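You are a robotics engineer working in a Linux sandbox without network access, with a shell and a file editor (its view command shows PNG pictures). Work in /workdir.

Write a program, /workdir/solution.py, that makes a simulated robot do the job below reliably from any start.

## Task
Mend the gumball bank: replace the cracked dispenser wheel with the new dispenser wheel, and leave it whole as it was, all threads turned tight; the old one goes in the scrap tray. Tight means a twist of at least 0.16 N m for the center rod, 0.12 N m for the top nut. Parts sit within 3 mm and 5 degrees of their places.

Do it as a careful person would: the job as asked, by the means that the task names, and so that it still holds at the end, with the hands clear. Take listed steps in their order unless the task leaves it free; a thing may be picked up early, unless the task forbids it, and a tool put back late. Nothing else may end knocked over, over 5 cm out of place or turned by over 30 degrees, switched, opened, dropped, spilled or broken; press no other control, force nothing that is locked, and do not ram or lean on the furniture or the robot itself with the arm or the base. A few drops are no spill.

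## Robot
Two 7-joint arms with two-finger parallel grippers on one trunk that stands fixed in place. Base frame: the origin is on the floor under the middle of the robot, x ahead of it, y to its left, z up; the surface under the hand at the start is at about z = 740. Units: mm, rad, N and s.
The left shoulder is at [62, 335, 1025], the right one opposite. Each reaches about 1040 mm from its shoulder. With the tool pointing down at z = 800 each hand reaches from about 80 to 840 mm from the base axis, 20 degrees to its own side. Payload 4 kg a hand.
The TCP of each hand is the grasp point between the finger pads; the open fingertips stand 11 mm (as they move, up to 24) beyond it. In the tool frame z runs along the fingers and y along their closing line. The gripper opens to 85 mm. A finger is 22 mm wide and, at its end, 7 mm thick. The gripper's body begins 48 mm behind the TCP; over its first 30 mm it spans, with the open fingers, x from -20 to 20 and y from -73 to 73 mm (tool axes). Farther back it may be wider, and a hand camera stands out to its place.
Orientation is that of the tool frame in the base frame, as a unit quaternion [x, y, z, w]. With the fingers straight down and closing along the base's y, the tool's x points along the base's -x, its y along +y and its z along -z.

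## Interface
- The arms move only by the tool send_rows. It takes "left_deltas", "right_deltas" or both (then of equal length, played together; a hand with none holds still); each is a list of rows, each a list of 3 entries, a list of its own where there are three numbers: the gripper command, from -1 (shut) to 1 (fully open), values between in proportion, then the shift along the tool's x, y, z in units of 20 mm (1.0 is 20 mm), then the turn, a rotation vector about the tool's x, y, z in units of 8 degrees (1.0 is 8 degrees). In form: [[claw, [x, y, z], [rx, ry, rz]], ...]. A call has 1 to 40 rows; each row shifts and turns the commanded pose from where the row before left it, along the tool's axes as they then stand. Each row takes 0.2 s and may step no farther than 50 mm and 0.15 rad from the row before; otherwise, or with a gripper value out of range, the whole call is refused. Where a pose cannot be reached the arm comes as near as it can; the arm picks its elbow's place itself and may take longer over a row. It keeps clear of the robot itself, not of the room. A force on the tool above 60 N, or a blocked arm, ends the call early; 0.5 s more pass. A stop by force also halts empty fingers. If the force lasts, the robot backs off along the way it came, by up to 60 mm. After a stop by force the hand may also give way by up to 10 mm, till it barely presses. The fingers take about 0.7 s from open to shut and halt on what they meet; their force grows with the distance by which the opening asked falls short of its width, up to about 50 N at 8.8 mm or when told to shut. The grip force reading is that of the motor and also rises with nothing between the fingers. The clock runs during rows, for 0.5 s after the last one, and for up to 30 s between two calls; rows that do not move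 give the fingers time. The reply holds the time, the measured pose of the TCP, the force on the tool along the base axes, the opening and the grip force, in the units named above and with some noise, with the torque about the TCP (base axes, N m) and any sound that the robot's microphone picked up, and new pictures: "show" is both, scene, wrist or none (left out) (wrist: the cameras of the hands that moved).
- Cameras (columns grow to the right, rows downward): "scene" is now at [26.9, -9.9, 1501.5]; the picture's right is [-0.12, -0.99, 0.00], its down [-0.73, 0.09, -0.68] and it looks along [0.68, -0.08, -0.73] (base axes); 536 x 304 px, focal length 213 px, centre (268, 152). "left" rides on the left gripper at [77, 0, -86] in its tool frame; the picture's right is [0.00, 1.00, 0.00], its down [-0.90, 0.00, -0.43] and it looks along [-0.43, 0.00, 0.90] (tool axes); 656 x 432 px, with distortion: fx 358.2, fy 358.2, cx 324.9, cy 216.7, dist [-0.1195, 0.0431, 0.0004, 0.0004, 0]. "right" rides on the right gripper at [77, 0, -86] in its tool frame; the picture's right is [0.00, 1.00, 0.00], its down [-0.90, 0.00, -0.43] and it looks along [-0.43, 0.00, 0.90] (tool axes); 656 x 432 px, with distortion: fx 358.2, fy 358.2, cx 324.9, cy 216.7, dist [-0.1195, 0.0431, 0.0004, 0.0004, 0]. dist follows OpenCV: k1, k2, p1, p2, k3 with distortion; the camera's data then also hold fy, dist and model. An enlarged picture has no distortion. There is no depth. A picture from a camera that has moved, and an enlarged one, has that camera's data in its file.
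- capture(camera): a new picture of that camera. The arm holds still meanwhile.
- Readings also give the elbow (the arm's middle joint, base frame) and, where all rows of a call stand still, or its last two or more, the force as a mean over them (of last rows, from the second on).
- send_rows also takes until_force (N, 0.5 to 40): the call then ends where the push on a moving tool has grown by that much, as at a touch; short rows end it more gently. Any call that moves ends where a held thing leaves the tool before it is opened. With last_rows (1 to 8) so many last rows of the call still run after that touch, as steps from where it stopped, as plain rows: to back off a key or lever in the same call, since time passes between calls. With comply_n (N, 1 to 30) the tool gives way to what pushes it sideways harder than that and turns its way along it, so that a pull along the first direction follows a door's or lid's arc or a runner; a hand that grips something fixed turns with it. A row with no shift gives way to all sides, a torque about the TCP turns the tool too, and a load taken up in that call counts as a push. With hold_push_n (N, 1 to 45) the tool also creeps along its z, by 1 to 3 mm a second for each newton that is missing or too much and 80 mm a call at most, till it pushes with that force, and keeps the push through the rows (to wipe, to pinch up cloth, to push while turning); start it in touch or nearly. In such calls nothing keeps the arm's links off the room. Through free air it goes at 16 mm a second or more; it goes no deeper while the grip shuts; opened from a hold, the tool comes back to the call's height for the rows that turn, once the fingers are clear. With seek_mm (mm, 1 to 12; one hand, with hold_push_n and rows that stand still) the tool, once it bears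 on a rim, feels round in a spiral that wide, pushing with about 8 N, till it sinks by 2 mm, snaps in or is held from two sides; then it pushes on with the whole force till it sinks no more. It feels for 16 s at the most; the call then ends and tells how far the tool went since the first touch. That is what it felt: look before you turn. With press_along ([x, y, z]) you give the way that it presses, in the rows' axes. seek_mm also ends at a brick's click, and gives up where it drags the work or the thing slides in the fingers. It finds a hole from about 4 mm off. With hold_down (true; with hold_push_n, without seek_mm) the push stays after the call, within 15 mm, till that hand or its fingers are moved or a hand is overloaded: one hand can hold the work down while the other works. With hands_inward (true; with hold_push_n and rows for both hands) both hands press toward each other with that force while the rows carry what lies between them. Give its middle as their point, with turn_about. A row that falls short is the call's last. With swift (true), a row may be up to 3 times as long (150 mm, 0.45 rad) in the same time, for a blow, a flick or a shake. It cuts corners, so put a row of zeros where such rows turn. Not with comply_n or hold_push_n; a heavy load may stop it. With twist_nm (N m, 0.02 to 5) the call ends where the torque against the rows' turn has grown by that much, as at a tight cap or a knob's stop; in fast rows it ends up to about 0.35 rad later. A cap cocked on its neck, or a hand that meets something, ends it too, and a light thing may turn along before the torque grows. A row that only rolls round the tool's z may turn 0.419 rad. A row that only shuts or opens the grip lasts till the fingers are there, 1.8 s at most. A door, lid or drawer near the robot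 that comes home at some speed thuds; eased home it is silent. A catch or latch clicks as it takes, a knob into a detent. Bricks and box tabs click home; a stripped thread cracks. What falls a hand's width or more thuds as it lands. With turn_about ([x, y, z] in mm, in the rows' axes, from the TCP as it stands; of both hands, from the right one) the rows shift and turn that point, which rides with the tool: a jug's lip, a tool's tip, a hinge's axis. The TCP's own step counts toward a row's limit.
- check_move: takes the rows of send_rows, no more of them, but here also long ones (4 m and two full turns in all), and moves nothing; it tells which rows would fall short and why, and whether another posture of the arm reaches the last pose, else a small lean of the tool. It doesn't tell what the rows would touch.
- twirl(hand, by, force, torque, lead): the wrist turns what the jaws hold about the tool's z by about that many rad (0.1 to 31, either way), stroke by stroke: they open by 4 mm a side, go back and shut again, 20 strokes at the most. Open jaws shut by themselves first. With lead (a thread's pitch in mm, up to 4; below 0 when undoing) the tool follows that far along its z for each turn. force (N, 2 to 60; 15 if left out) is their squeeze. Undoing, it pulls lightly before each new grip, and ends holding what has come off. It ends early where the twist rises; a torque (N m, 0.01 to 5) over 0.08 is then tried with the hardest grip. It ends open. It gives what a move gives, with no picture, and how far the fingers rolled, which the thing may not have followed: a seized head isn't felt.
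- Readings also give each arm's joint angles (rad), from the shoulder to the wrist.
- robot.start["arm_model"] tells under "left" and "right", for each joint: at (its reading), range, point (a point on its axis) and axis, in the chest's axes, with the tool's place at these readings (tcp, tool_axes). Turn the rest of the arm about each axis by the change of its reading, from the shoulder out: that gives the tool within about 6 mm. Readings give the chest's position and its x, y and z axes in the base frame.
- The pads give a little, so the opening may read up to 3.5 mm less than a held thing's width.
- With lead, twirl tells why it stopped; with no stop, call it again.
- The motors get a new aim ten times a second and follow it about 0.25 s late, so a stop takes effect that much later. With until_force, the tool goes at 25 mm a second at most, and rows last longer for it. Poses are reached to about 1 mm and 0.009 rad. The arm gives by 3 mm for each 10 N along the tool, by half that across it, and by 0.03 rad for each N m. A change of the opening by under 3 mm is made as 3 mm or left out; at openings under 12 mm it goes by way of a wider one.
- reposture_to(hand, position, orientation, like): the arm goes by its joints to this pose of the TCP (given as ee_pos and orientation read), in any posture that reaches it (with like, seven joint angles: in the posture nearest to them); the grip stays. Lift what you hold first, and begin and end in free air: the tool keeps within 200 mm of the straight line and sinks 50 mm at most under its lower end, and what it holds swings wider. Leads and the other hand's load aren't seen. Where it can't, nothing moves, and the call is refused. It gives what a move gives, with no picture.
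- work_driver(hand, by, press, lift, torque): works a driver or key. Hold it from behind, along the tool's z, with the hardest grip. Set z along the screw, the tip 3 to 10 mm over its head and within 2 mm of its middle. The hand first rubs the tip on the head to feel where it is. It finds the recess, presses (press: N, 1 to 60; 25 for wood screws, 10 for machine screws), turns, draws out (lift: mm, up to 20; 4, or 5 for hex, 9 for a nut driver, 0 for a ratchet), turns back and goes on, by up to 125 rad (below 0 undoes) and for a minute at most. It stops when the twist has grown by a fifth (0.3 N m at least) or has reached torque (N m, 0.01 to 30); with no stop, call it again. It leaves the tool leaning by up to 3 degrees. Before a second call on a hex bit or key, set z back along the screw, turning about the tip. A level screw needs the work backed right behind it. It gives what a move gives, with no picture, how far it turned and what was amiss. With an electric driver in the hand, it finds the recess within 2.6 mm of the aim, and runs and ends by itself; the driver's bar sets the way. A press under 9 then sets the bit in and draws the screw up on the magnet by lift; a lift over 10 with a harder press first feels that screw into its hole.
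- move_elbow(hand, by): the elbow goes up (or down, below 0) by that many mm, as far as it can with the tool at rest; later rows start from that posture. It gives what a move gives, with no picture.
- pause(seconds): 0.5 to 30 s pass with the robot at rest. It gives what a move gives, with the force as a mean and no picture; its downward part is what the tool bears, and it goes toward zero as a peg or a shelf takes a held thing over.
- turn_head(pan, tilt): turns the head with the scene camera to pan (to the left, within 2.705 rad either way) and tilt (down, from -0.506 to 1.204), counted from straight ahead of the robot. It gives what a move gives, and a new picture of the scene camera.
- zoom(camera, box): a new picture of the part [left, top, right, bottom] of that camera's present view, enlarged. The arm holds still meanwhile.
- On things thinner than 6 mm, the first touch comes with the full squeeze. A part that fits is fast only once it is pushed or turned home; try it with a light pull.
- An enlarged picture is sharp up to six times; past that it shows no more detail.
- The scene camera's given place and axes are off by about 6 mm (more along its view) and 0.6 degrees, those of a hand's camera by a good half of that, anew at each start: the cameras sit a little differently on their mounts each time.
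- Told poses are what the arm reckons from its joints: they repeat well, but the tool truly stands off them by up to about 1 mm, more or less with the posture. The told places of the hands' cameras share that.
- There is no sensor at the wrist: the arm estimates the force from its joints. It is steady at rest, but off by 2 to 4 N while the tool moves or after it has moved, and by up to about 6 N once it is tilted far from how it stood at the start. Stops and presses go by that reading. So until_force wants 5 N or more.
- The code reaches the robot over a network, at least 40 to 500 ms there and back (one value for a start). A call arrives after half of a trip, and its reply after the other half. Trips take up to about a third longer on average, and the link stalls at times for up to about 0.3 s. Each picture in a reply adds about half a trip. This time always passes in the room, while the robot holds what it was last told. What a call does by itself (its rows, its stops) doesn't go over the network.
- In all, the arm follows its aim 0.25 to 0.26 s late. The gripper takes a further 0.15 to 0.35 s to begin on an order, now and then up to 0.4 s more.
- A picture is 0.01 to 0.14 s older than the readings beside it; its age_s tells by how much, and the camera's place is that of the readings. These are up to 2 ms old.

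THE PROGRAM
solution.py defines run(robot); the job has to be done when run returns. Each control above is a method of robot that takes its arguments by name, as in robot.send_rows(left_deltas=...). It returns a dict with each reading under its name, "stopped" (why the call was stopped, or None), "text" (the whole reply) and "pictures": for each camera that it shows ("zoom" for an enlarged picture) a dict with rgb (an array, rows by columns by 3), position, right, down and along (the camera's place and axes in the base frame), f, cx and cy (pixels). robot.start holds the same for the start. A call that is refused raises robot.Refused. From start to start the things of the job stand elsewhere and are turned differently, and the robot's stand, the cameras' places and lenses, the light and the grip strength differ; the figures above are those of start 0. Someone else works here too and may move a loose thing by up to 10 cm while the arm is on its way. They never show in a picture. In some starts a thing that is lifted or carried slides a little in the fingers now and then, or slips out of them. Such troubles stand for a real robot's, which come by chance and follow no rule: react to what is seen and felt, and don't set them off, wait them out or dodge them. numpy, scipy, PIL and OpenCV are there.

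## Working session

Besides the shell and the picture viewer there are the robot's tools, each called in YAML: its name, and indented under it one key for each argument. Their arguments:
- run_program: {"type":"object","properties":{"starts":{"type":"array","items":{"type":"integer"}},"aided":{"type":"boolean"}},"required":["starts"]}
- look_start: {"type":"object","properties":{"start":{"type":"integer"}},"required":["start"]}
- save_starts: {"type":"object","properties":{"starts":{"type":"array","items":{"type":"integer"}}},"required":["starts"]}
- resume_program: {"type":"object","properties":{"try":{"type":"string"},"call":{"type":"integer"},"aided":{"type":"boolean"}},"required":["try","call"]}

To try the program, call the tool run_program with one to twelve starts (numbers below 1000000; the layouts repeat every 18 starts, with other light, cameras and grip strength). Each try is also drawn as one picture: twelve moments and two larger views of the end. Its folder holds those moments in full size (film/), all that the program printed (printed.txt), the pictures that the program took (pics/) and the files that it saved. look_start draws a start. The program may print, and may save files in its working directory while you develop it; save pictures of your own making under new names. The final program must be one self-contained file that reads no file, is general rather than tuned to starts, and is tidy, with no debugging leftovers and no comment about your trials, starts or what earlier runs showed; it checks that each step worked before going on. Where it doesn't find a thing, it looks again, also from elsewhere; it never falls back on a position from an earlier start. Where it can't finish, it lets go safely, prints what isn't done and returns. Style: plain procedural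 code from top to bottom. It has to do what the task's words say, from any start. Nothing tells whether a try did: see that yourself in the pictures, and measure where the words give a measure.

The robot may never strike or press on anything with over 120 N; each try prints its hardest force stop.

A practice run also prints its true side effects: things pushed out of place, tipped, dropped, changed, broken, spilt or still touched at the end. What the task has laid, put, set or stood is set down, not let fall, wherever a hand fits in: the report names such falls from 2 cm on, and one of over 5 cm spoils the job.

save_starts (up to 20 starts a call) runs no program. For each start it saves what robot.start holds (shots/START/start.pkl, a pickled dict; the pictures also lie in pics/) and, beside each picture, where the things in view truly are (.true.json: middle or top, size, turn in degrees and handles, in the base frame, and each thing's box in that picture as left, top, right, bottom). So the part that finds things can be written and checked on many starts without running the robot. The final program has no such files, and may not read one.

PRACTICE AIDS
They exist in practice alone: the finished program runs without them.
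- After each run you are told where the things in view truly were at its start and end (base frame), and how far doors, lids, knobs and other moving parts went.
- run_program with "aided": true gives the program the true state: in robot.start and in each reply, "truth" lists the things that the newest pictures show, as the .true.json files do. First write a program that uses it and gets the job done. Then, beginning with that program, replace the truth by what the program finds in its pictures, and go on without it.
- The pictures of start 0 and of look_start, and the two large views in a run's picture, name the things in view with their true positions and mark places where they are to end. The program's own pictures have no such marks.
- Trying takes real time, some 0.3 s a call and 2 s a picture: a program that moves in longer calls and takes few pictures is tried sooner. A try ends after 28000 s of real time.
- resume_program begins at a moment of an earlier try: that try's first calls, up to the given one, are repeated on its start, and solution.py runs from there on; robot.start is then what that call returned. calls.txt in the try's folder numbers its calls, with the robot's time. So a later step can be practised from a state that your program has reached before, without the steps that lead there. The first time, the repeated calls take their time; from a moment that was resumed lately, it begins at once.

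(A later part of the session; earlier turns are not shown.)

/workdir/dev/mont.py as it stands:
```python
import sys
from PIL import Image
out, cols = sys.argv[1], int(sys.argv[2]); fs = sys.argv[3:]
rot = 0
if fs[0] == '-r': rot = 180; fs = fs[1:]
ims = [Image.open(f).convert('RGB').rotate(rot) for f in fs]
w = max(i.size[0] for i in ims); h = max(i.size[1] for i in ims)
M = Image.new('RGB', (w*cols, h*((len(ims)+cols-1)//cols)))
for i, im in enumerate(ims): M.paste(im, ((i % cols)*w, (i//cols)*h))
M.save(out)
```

resume_program:
  try: "runs/007_start1"
  call: 109
  aided: true

```text
start 1: the program ran to its end; ended at 598 s after 228 calls; force stops 0; side effects: none; picture: runs/008_start1/film.png
truly, at the start (base frame, mm): new dispenser wheel middle [586.0, -240.0, 750.0], turned -37.0 degrees; baffle cone middle [575.0, 0.0, 849.0], turned -90.0 degrees; stirrer star middle [575.0, 0.0, 863.0], turned -90.0 degrees; clear globe middle [575.0, 0.0, 884.0], turned -90.0 degrees; neck collar middle [575.0, 0.0, 937.0], turned -90.0 degrees; domed lid middle [575.0, 0.0, 949.0], turned -90.0 degrees; center rod middle [575.0, 0.0, 918.0], turned -90.0 degrees; top nut middle [575.0, 0.0, 967.0], turned -90.0 degrees; cracked dispenser wheel middle [575.0, 0.0, 832.0], turned -90.0 degrees; scrap top [539.0, 226.0, 744.0], turned -119.0 degrees; scrap tray middle [539.0, 226.0, 755.0], turned -119.0 degrees; gumball bank stand middle [574.0, 0.0, 810.0], turned -90.0 degrees
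truly, at the end (base frame, mm): new dispenser wheel middle [586.0, -240.0, 750.0], turned -37.0 degrees; baffle cone middle [331.0, -59.0, 747.0], turned -91.0 degrees; stirrer star middle [330.0, -171.0, 746.0], turned -87.0 degrees; clear globe middle [401.0, -420.0, 791.0], turned -91.0 degrees; neck collar middle [441.0, -260.0, 748.0], turned -90.0 degrees; domed lid middle [440.0, -171.0, 750.0], turned -90.0 degrees; center rod middle [300.0, -300.0, 789.0], turned -132.0 degrees; top nut middle [441.0, -80.0, 748.0], turned -45.0 degrees; cracked dispenser wheel middle [381.0, 79.0, 750.0], turned -90.0 degrees; scrap top [539.0, 226.0, 744.0], turned -119.0 degrees; scrap tray middle [539.0, 226.0, 755.0], turned -119.0 degrees; gumball bank stand middle [575.0, 0.0, 810.0], turned -90.0 degrees
 -0.23, 0.18] w 38.4 gf 0.1
stirrer star gripped t 533.5 [575.8, 0.1, 884.8] [0.925, 0.381, 0.001, 0.0] F [-1.1, -3.0, 3.0] T [0.31, -0.08, 0.16] w 24.0 gf 30.7
stirrer star lifted t 535.1 [575.0, 0.4, 928.3] [0.924, 0.382, 0.0, 0.0] F [-0.7, 0.1, -0.8] T [0.0, -0.16, -0.09] w 24.0 gf 31.0
    truth stirrer star ([575.0, 0.0, 906.0], -87.0, 0, [899.0, 912.0])
   stopped: stopped in row 6 (right hand): the force on the tool changed by as much as was asked; the commanded pose now lies on the row's line, as far along as the tool got
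down expect 765.0 t 542.5 [330.6, -170.0, 767.9] [0.923, 0.385, -0.001, 0.001] F [-0.3, -1.2, 0.7] T [0.28, -0.08, 0.21] w 24.0 gf 30.9
    truth stirrer star ([330.0, -171.0, 746.0], -87.0, 0, [740.0, 751.0])
baffle cone at t 555.1 [574.2, 0.0, 871.7] [0.705, 0.709, 0.0, 0.003] F [-1.5, -3.4, 1.6] T [0.66, -0.23, 0.03] w 36.9 gf 0.0
baffle cone gripped t 556.9 [574.3, 0.2, 871.9] [0.705, 0.71, 0.001, 0.002] F [-1.3, -3.4, 1.8] T [0.64, -0.2, -0.01] w 26.0 gf 39.4
baffle cone lifted t 558.7 [574.4, 0.3, 930.0] [0.707, 0.707, -0.002, -0.001] F [-0.6, -1.9, -1.5] T [0.29, -0.09, 0.01] w 26.0 gf 39.5
    truth baffle cone ([575.0, 0.0, 907.0], -91.0, 0, [900.0, 915.0])
   stopped: stopped in row 9 (right hand): the force on the tool changed by as much as was asked; the commanded pose now lies on the row's line, as far along as the tool got
down expect 769.5 t 565.9 [330.4, -59.0, 770.1] [0.708, 0.706, 0.001, 0.001] F [-1.7, -2.1, -0.4] T [0.45, -0.36, 0.17] w 26.0 gf 38.6
    truth baffle cone ([331.0, -59.0, 747.0], -91.0, 0, [740.0, 755.0])
cracked dispenser wheel at t 576.2 [575.6, 0.3, 855.4] [0.707, 0.707, -0.001, -0.004] F [-2.6, 0.0, -0.1] T [0.15, -0.4, 0.13] w 39.6 gf 0.0
cracked dispenser wheel gripped t 577.8 [575.6, 0.2, 855.6] [0.707, 0.707, -0.001, -0.004] F [-2.3, -0.5, 0.7] T [0.22, -0.36, 0.15] w 26.0 gf 32.2
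cracked dispenser wheel lifted t 580.0 [574.3, 0.3, 929.4] [0.707, 0.707, 0.002, -0.001] F [-1.0, -1.8, -2.5] T [0.2, -0.25, 0.11] w 26.0 gf 32.0
    truth cracked dispenser wheel ([575.0, 0.0, 907.0], -90.0, 1, [896.0, 917.0])
   stopped: stopped in row 9 (right hand): the force on the tool changed by as much as was asked; the commanded pose now lies on the row's line, as far along as the tool got
down expect 773.5 t 586.6 [380.6, 79.6, 773.7] [0.707, 0.708, 0.001, -0.002] F [-2.4, -1.5, 2.0] T [0.26, -0.35, 0.23] w 26.0 gf 32.0
    truth cracked dispenser wheel ([381.0, 79.0, 750.0], -90.0, 0, [740.0, 760.0])
```

```bash
cd /workdir; cat $(ls -d runs/* | tail -1)/printed.txt | cut -c1-170
```

```text
 t 296.2 [511.9, 201.4, 1043.2] [0.475, 0.708, -0.296, 0.432] F [1.5, 3.3, -3.4] T [-0.71, 0.05, -0.22] w 85.2 gf 0.1
 t 301.1 [574.8, 0.6, 991.0] [0.708, 0.707, 0.001, 0.002] F [-1.4, -1.6, 0.0] T [0.25, -0.17, 0.14] w 26.0 gf 30.7
top nut lifted t 302.5 [574.8, -0.3, 1019.5] [0.705, 0.71, 0.0, -0.001] F [-0.7, -3.5, -1.6] T [0.63, -0.08, 0.27] w 26.0 gf 30.6
    truth top nut ([575.0, 0.0, 1002.0], -44.0, 0, [994.0, 1011.0])
   stopped: stopped in row 9 (right hand): the force on the tool changed by as much as was asked; the commanded pose now lies on the row's line, as far along as the tool 
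down expect 766 t 310.1 [440.4, -79.8, 766.1] [0.708, 0.707, 0.0, 0.0] F [-0.2, -1.8, 0.8] T [0.29, 0.02, 0.21] w 26.0 gf 30.7
    truth top nut ([441.0, -80.0, 748.0], -45.0, 0, [740.0, 757.0])
domed lid at t 319.9 [575.4, 0.1, 966.2] [0.708, 0.706, -0.001, 0.0] F [-2.5, -1.6, 1.8] T [0.4, -0.37, 0.0] w 67.2 gf 0.0
domed lid gripped t 321.0 [574.4, 0.2, 966.5] [0.708, 0.706, -0.001, 0.0] F [-1.8, -1.4, 0.8] T [0.43, -0.31, -0.01] w 52.8 gf 31.3
domed lid lifted t 322.6 [575.1, -0.3, 1014.8] [0.708, 0.706, -0.001, 0.0] F [-2.1, -1.7, -3.7] T [0.41, -0.34, 0.01] w 52.8 gf 31.2
    truth domed lid ([575.0, -1.0, 997.0], -90.0, 0, [987.0, 1007.0])
   stopped: stopped in row 10 (right hand): the force on the tool changed by as much as was asked; the commanded pose now lies on the row's line, as far along as the tool
down expect 767.3466666666668 t 330.2 [440.2, -170.0, 767.5] [0.708, 0.706, 0.001, 0.002] F [-2.2, -0.6, -0.3] T [0.08, -0.28, 0.12] w 52.8 gf 31.0
    truth domed lid ([440.0, -171.0, 750.0], -90.0, 0, [740.0, 760.0])
neck collar at t 339.2 [574.9, -0.5, 953.8] [0.705, 0.709, 0.001, 0.0] F [-2.3, -0.5, -0.2] T [0.34, -0.29, 0.07] w 69.2 gf 0.0
neck collar gripped t 341.2 [575.0, -0.6, 954.2] [0.705, 0.709, 0.002, -0.001] F [-2.8, -0.6, -0.2] T [0.36, -0.33, 0.05] w 54.8 gf 31.4
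neck collar lifted t 343.1 [574.8, 0.9, 1015.3] [0.708, 0.706, -0.001, 0.003] F [0.7, -0.7, -2.8] T [0.17, 0.2, 0.08] w 54.8 gf 31.4
    truth neck collar ([575.0, 1.0, 998.0], -91.0, 0, [990.0, 1006.0])
   stopped: stopped in row 7 (right hand): the force on the tool changed by as much as was asked; the commanded pose now lies on the row's line, as far along as the tool 
down expect 765.0 t 350.6 [440.7, -260.6, 765.2] [0.708, 0.707, -0.001, -0.001] F [-1.9, -0.3, 1.2] T [0.27, -0.2, -0.05] w 54.8 gf 30.7
    truth neck collar ([441.0, -260.0, 748.0], -90.0, 0, [740.0, 756.0])
clear globe at t 360.4 [574.5, -0.1, 944.2] [0.708, 0.706, 0.0, 0.001] F [-1.4, -2.7, 0.3] T [0.5, -0.28, 0.06] w 64.8 gf 0.0
clear globe gripped t 361.8 [574.4, 0.0, 944.4] [0.705, 0.71, 0.001, 0.002] F [-1.6, -2.9, 1.6] T [0.52, -0.34, 0.1] w 48.8 gf 19.3
clear globe lifted t 365.3 [575.8, 0.4, 1089.1] [0.708, 0.706, -0.003, -0.001] F [-1.2, -1.8, -0.8] T [0.23, -0.16, 0.13] w 48.8 gf 19.5
    truth clear globe ([576.0, 0.0, 1030.0], -91.0, 1, [978.0, 1081.0])
   stopped: stopped in row 9 (right hand): the force on the tool changed by as much as was asked; the commanded pose now lies on the row's line, as far along as the tool 
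down expect 851.1933333333334 t 373.6 [400.5, -419.8, 851.4] [0.708, 0.706, 0.0, 0.0] F [-0.2, -2.2, -1.6] T [0.45, 0.09, 0.09] w 48.8 gf 20.1
    truth clear globe ([401.0, -420.0, 791.0], -91.0, 0, [740.0, 842.0])
 t 378.3 [511.9, 201.7, 1043.5] [0.475, 0.707, -0.295, 0.432] F [2.2, 3.4, -2.6] T [-0.64, 0.25, -0.26] w 85.2 gf 0.0
center rod at t 386.8 [574.9, -0.8, 930.3] [0.708, 0.706, -0.001, -0.001] F [-2.3, -0.8, 0.6] T [0.2, -0.41, 0.06] w 40.4 gf 0.0
center rod gripped t 388.2 [574.8, -0.4, 930.3] [0.708, 0.707, -0.002, 0.002] F [-2.2, -1.1, -0.4] T [0.34, -0.6, 0.15] w 26.0 gf 27.0
turn t 399.4 [574.1, -0.6, 930.8] [-0.268, 0.963, -0.001, -0.001] F [-5.9, -0.9, -1.7] T [0.24, -0.02, 0.14] w 25.6 gf 35.2
pull t 400.2 [574.1, -0.6, 930.8] [-0.268, 0.963, -0.001, -0.001] F [-3.8, 0.1, -4.6] T [0.22, -0.05, 0.17] w 25.6 gf 35.1
    truth center rod ([575.0, 0.0, 919.0], -172.0, 0, [870.0, 968.0])
turn t 414.1 [574.2, -0.6, 932.2] [-0.311, 0.951, -0.001, -0.001] F [-5.5, -0.7, -0.9] T [0.41, -0.26, 0.13] w 26.0 gf 35.1
pull t 414.9 [574.2, -0.6, 932.2] [-0.311, 0.951, -0.001, -0.001] F [-5.2, -0.4, -3.3] T [0.43, -0.31, 0.13] w 26.0 gf 34.7
turn t 428.7 [574.1, -0.6, 932.9] [-0.317, 0.948, -0.001, 0.0] F [-4.4, -0.4, -2.2] T [0.31, 0.02, 0.0] w 25.6 gf 38.2
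pull t 429.4 [574.1, -0.6, 932.9] [-0.317, 0.948, -0.001, 0.0] F [-4.0, -0.4, -4.9] T [0.37, 0.02, -0.01] w 25.6 gf 38.6
turn t 444.2 [574.7, -0.3, 933.7] [-0.325, 0.946, -0.001, -0.001] F [-5.5, -1.3, -3.7] T [0.48, -0.26, 0.17] w 26.0 gf 31.0
pull t 445.0 [574.7, -0.3, 933.8] [-0.323, 0.946, -0.002, -0.002] F [-2.8, -0.8, -6.4] T [0.52, -0.27, 0.19] w 26.0 gf 31.1
    truth center rod ([575.0, 0.0, 922.0], -48.0, 0, [873.0, 970.0])
turn t 458.8 [574.9, -0.1, 933.0] [-0.308, 0.951, -0.002, 0.001] F [-1.4, -2.0, -1.9] T [0.32, -0.24, 0.14] w 26.0 gf 31.2
pull t 459.6 [574.9, -0.1, 933.0] [-0.308, 0.951, -0.002, 0.001] F [-0.7, -0.9, -5.4] T [0.3, -0.22, 0.15] w 26.0 gf 31.6
turn t 473.4 [574.6, -0.3, 935.1] [-0.33, 0.944, -0.001, 0.001] F [-0.5, -1.3, -3.4] T [0.42, 0.01, 0.04] w 25.6 gf 31.6
pull t 474.2 [574.7, -0.3, 935.1] [-0.33, 0.944, -0.002, 0.001] F [-0.4, -1.0, -7.1] T [0.44, -0.04, 0.08] w 25.6 gf 31.7
turn t 487.4 [574.7, -0.4, 935.8] [-0.33, 0.944, -0.001, 0.0] F [-6.8, -2.8, -1.2] T [0.59, -0.42, -0.07] w 26.0 gf 35.5
pull t 488.2 [574.7, -0.4, 935.8] [-0.33, 0.944, -0.001, 0.0] F [-6.4, -2.2, -4.1] T [0.57, -0.44, -0.06] w 26.0 gf 35.5
    truth center rod ([575.0, 0.0, 924.0], 75.0, 0, [875.0, 973.0])
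turn t 503.4 [575.2, -0.6, 936.3] [-0.319, 0.948, 0.0, -0.001] F [-2.2, -1.7, -0.9] T [0.39, -0.25, 0.15] w 25.6 gf 35.1
pull t 504.1 [575.2, -0.7, 938.1] [-0.317, 0.948, -0.001, -0.001] F [-1.8, -1.4, -1.4] T [0.3, -0.35, 0.16] w 25.6 gf 34.9
    truth center rod ([576.0, 0.0, 925.0], -4.0, 1, [876.0, 974.0])
strokes 8 936.2390577749484
center rod lifted t 511.9 [574.9, -0.3, 1000.4] [0.708, 0.706, -0.001, 0.001] F [-1.7, -2.6, -2.5] T [0.55, -0.29, 0.17] w 25.6 gf 34.1
    truth center rod ([575.0, -1.0, 988.0], -131.0, 1, [939.0, 1037.0])
   stopped: stopped in row 7 (right hand): the force on the tool changed by as much as was asked; the commanded pose now lies on the row's line, as far along as the tool 
down expect 800.0 t 519.6 [300.3, -300.0, 800.1] [0.708, 0.706, -0.001, 0.001] F [-2.8, -1.9, 0.0] T [0.46, -0.28, 0.23] w 25.6 gf 34.4
    truth center rod ([300.0, -300.0, 789.0], -132.0, 0, [740.0, 838.0])
 t 524.5 [511.8, 201.7, 1043.6] [0.475, 0.707, -0.295, 0.432] F [3.7, 3.7, -2.9] T [-0.76, 0.24, -0.61] w 85.2 gf 0.0
stirrer star at t 531.7 [574.9, 0.1, 882.4] [0.924, 0.382, 0.0, 0.003] F [-1.0, -2.7, -1.4] T [0.42, -0.23, 0.18] w 38.4 gf 0.1
stirrer star gripped t 533.5 [575.8, 0.1, 884.8] [0.925, 0.381, 0.001, 0.0] F [-1.1, -3.0, 3.0] T [0.31, -0.08, 0.16] w 24.0 gf 30.7
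stirrer star lifted t 535.1 [575.0, 0.4, 928.3] [0.924, 0.382, 0.0, 0.0] F [-0.7, 0.1, -0.8] T [0.0, -0.16, -0.09] w 24.0 gf 31.0
    truth stirrer star ([575.0, 0.0, 906.0], -87.0, 0, [899.0, 912.0])
   stopped: stopped in row 6 (right hand): the force on the tool changed by as much as was asked; the commanded pose now lies on the row's line, as far along as the tool 
down expect 765.0 t 542.5 [330.6, -170.0, 767.9] [0.923, 0.385, -0.001, 0.001] F [-0.3, -1.2, 0.7] T [0.28, -0.08, 0.21] w 24.0 gf 30.9
    truth stirrer star ([330.0, -171.0, 746.0], -87.0, 0, [740.0, 751.0])
baffle cone at t 555.1 [574.2, 0.0, 871.7] [0.705, 0.709, 0.0, 0.003] F [-1.5, -3.4, 1.6] T [0.66, -0.23, 0.03] w 36.9 gf 0.0
baffle cone gripped t 556.9 [574.3, 0.2, 871.9] [0.705, 0.71, 0.001, 0.002] F [-1.3, -3.4, 1.8] T [0.64, -0.2, -0.01] w 26.0 gf 39.4
baffle cone lifted t 558.7 [574.4, 0.3, 930.0] [0.707, 0.707, -0.002, -0.001] F [-0.6, -1.9, -1.5] T [0.29, -0.09, 0.01] w 26.0 gf 39.5
    truth baffle cone ([575.0, 0.0, 907.0], -91.0, 0, [900.0, 915.0])
   stopped: stopped in row 9 (right hand): the force on the tool changed by as much as was asked; the commanded pose now lies on the row's line, as far along as the tool 
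down expect 769.5 t 565.9 [330.4, -59.0, 770.1] [0.708, 0.706, 0.001, 0.001] F [-1.7, -2.1, -0.4] T [0.45, -0.36, 0.17] w 26.0 gf 38.6
    truth baffle cone ([331.0, -59.0, 747.0], -91.0, 0, [740.0, 755.0])
cracked dispenser wheel at t 576.2 [575.6, 0.3, 855.4] [0.707, 0.707, -0.001, -0.004] F [-2.6, 0.0, -0.1] T [0.15, -0.4, 0.13] w 39.6 gf 0.0
cracked dispenser wheel gripped t 577.8 [575.6, 0.2, 855.6] [0.707, 0.707, -0.001, -0.004] F [-2.3, -0.5, 0.7] T [0.22, -0.36, 0.15] w 26.0 gf 32.2
cracked dispenser wheel lifted t 580.0 [574.3, 0.3, 929.4] [0.707, 0.707, 0.002, -0.001] F [-1.0, -1.8, -2.5] T [0.2, -0.25, 0.11] w 26.0 gf 32.0
    truth cracked dispenser wheel ([575.0, 0.0, 907.0], -90.0, 1, [896.0, 917.0])
   stopped: stopped in row 9 (right hand): the force on the tool changed by as much as was asked; the commanded pose now lies on the row's line, as far along as the tool 
down expect 773.5 t 586.6 [380.6, 79.6, 773.7] [0.707, 0.708, 0.001, -0.002] F [-2.4, -1.5, 2.0] T [0.26, -0.35, 0.23] w 26.0 gf 32.0
    truth cracked dispenser wheel ([381.0, 79.0, 750.0], -90.0, 0, [740.0, 760.0])
```

```bash
cd /workdir/runs/008_start1; python3 ../../dev/mont.py ../../pics/m.png 3 -r nut_side_z.png lid_side_z.png collar_side_z.png globe_side.png rod_side0_z.png rod_side_z.png star_side_z.png wheel_side_z.png post_side_z.png; python3 ../../dev/mont.py ../../pics/m2.png 3 lid_above_z.png collar_above_z.png globe_above_z.png rod_above_z.png star_above_z.png cone_above_z.png wheel_above_z.png post_z.png all.png
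```

```text
(no output)
```

View /workdir/pics/m.png

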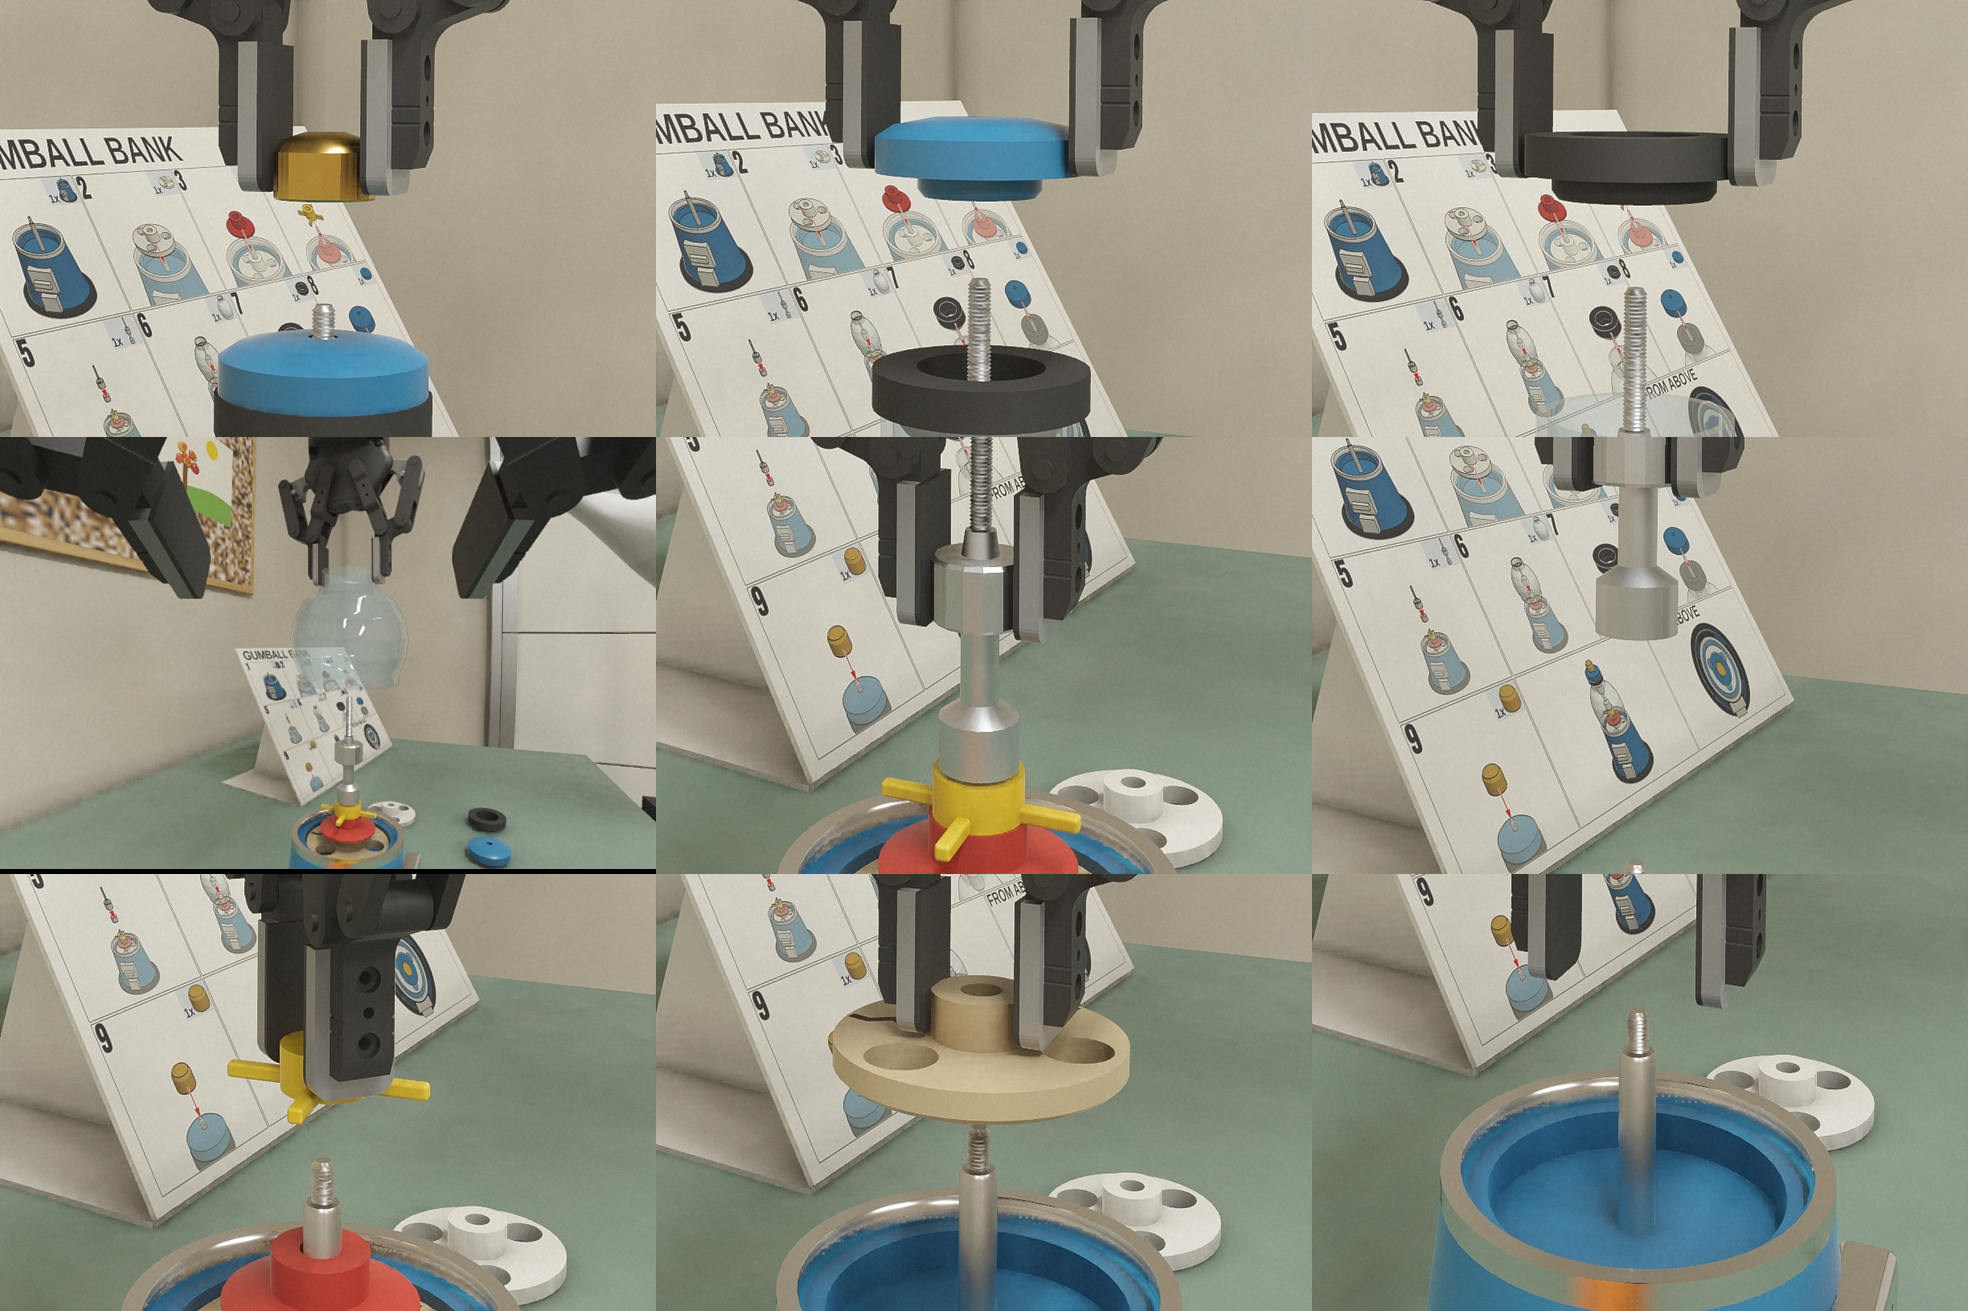

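View /workdir/pics/m2.png

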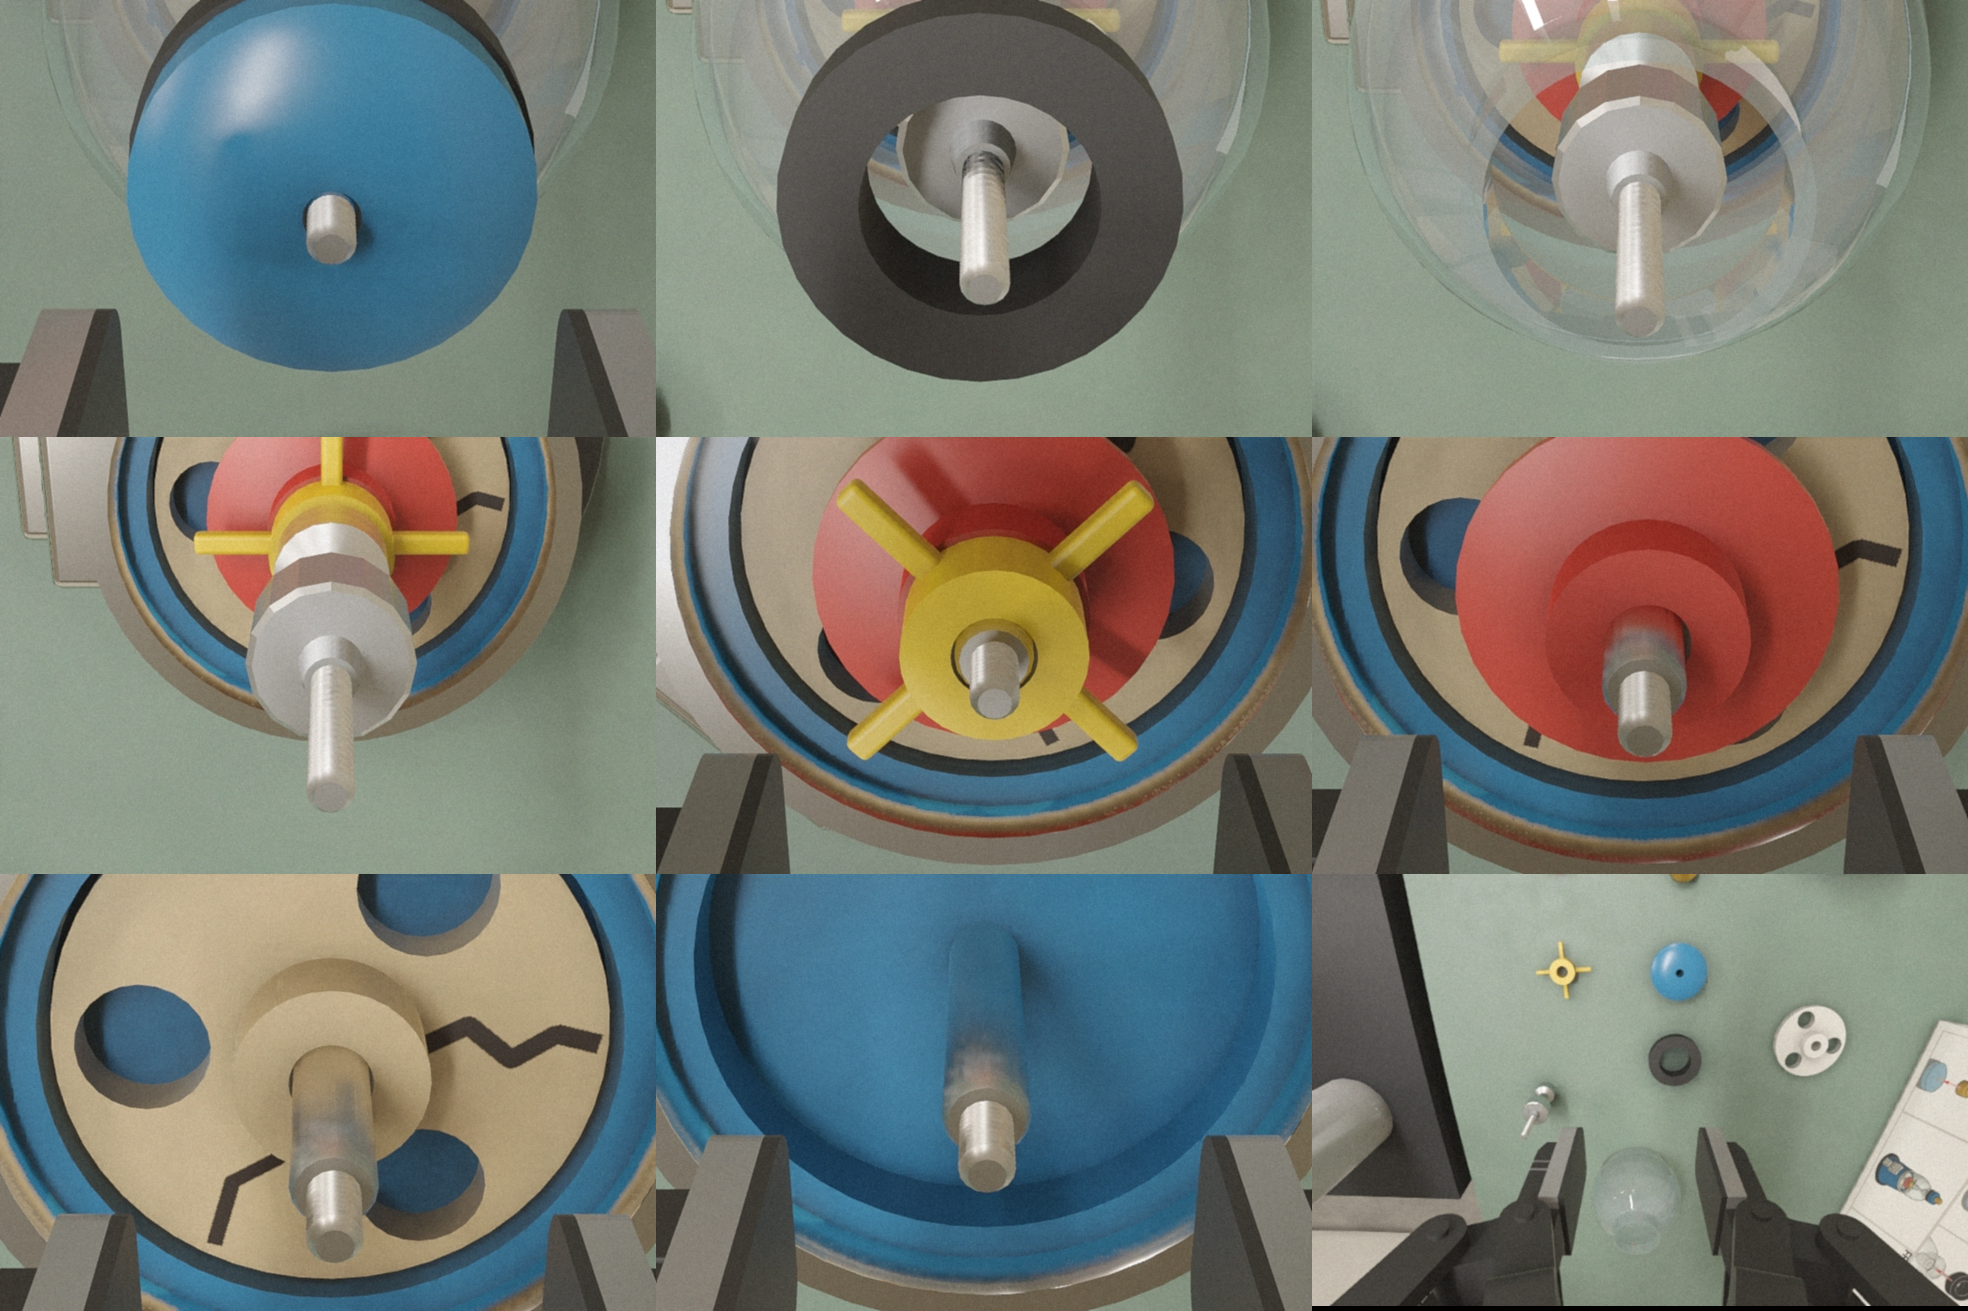

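```bash
cd /workdir/runs/008_start1; python3 ../../dev/mont.py ../../pics/m.png 3 nut_held_z.png lid_held_z.png collar_held_z.png globe_held_z.png rod_held.png star_held_z.png cone_held_z.png wheel_held_z.png globe_held.png; python3 ../../dev/mont.py ../../pics/m2.png 3 nut_parked_z.png lid_parked_z.png collar_parked_z.png globe_parked.png rod_parked.png star_parked_z.png cone_parked_z.png wheel_parked_z.png all_scene.png
```

```text
(no output)
```

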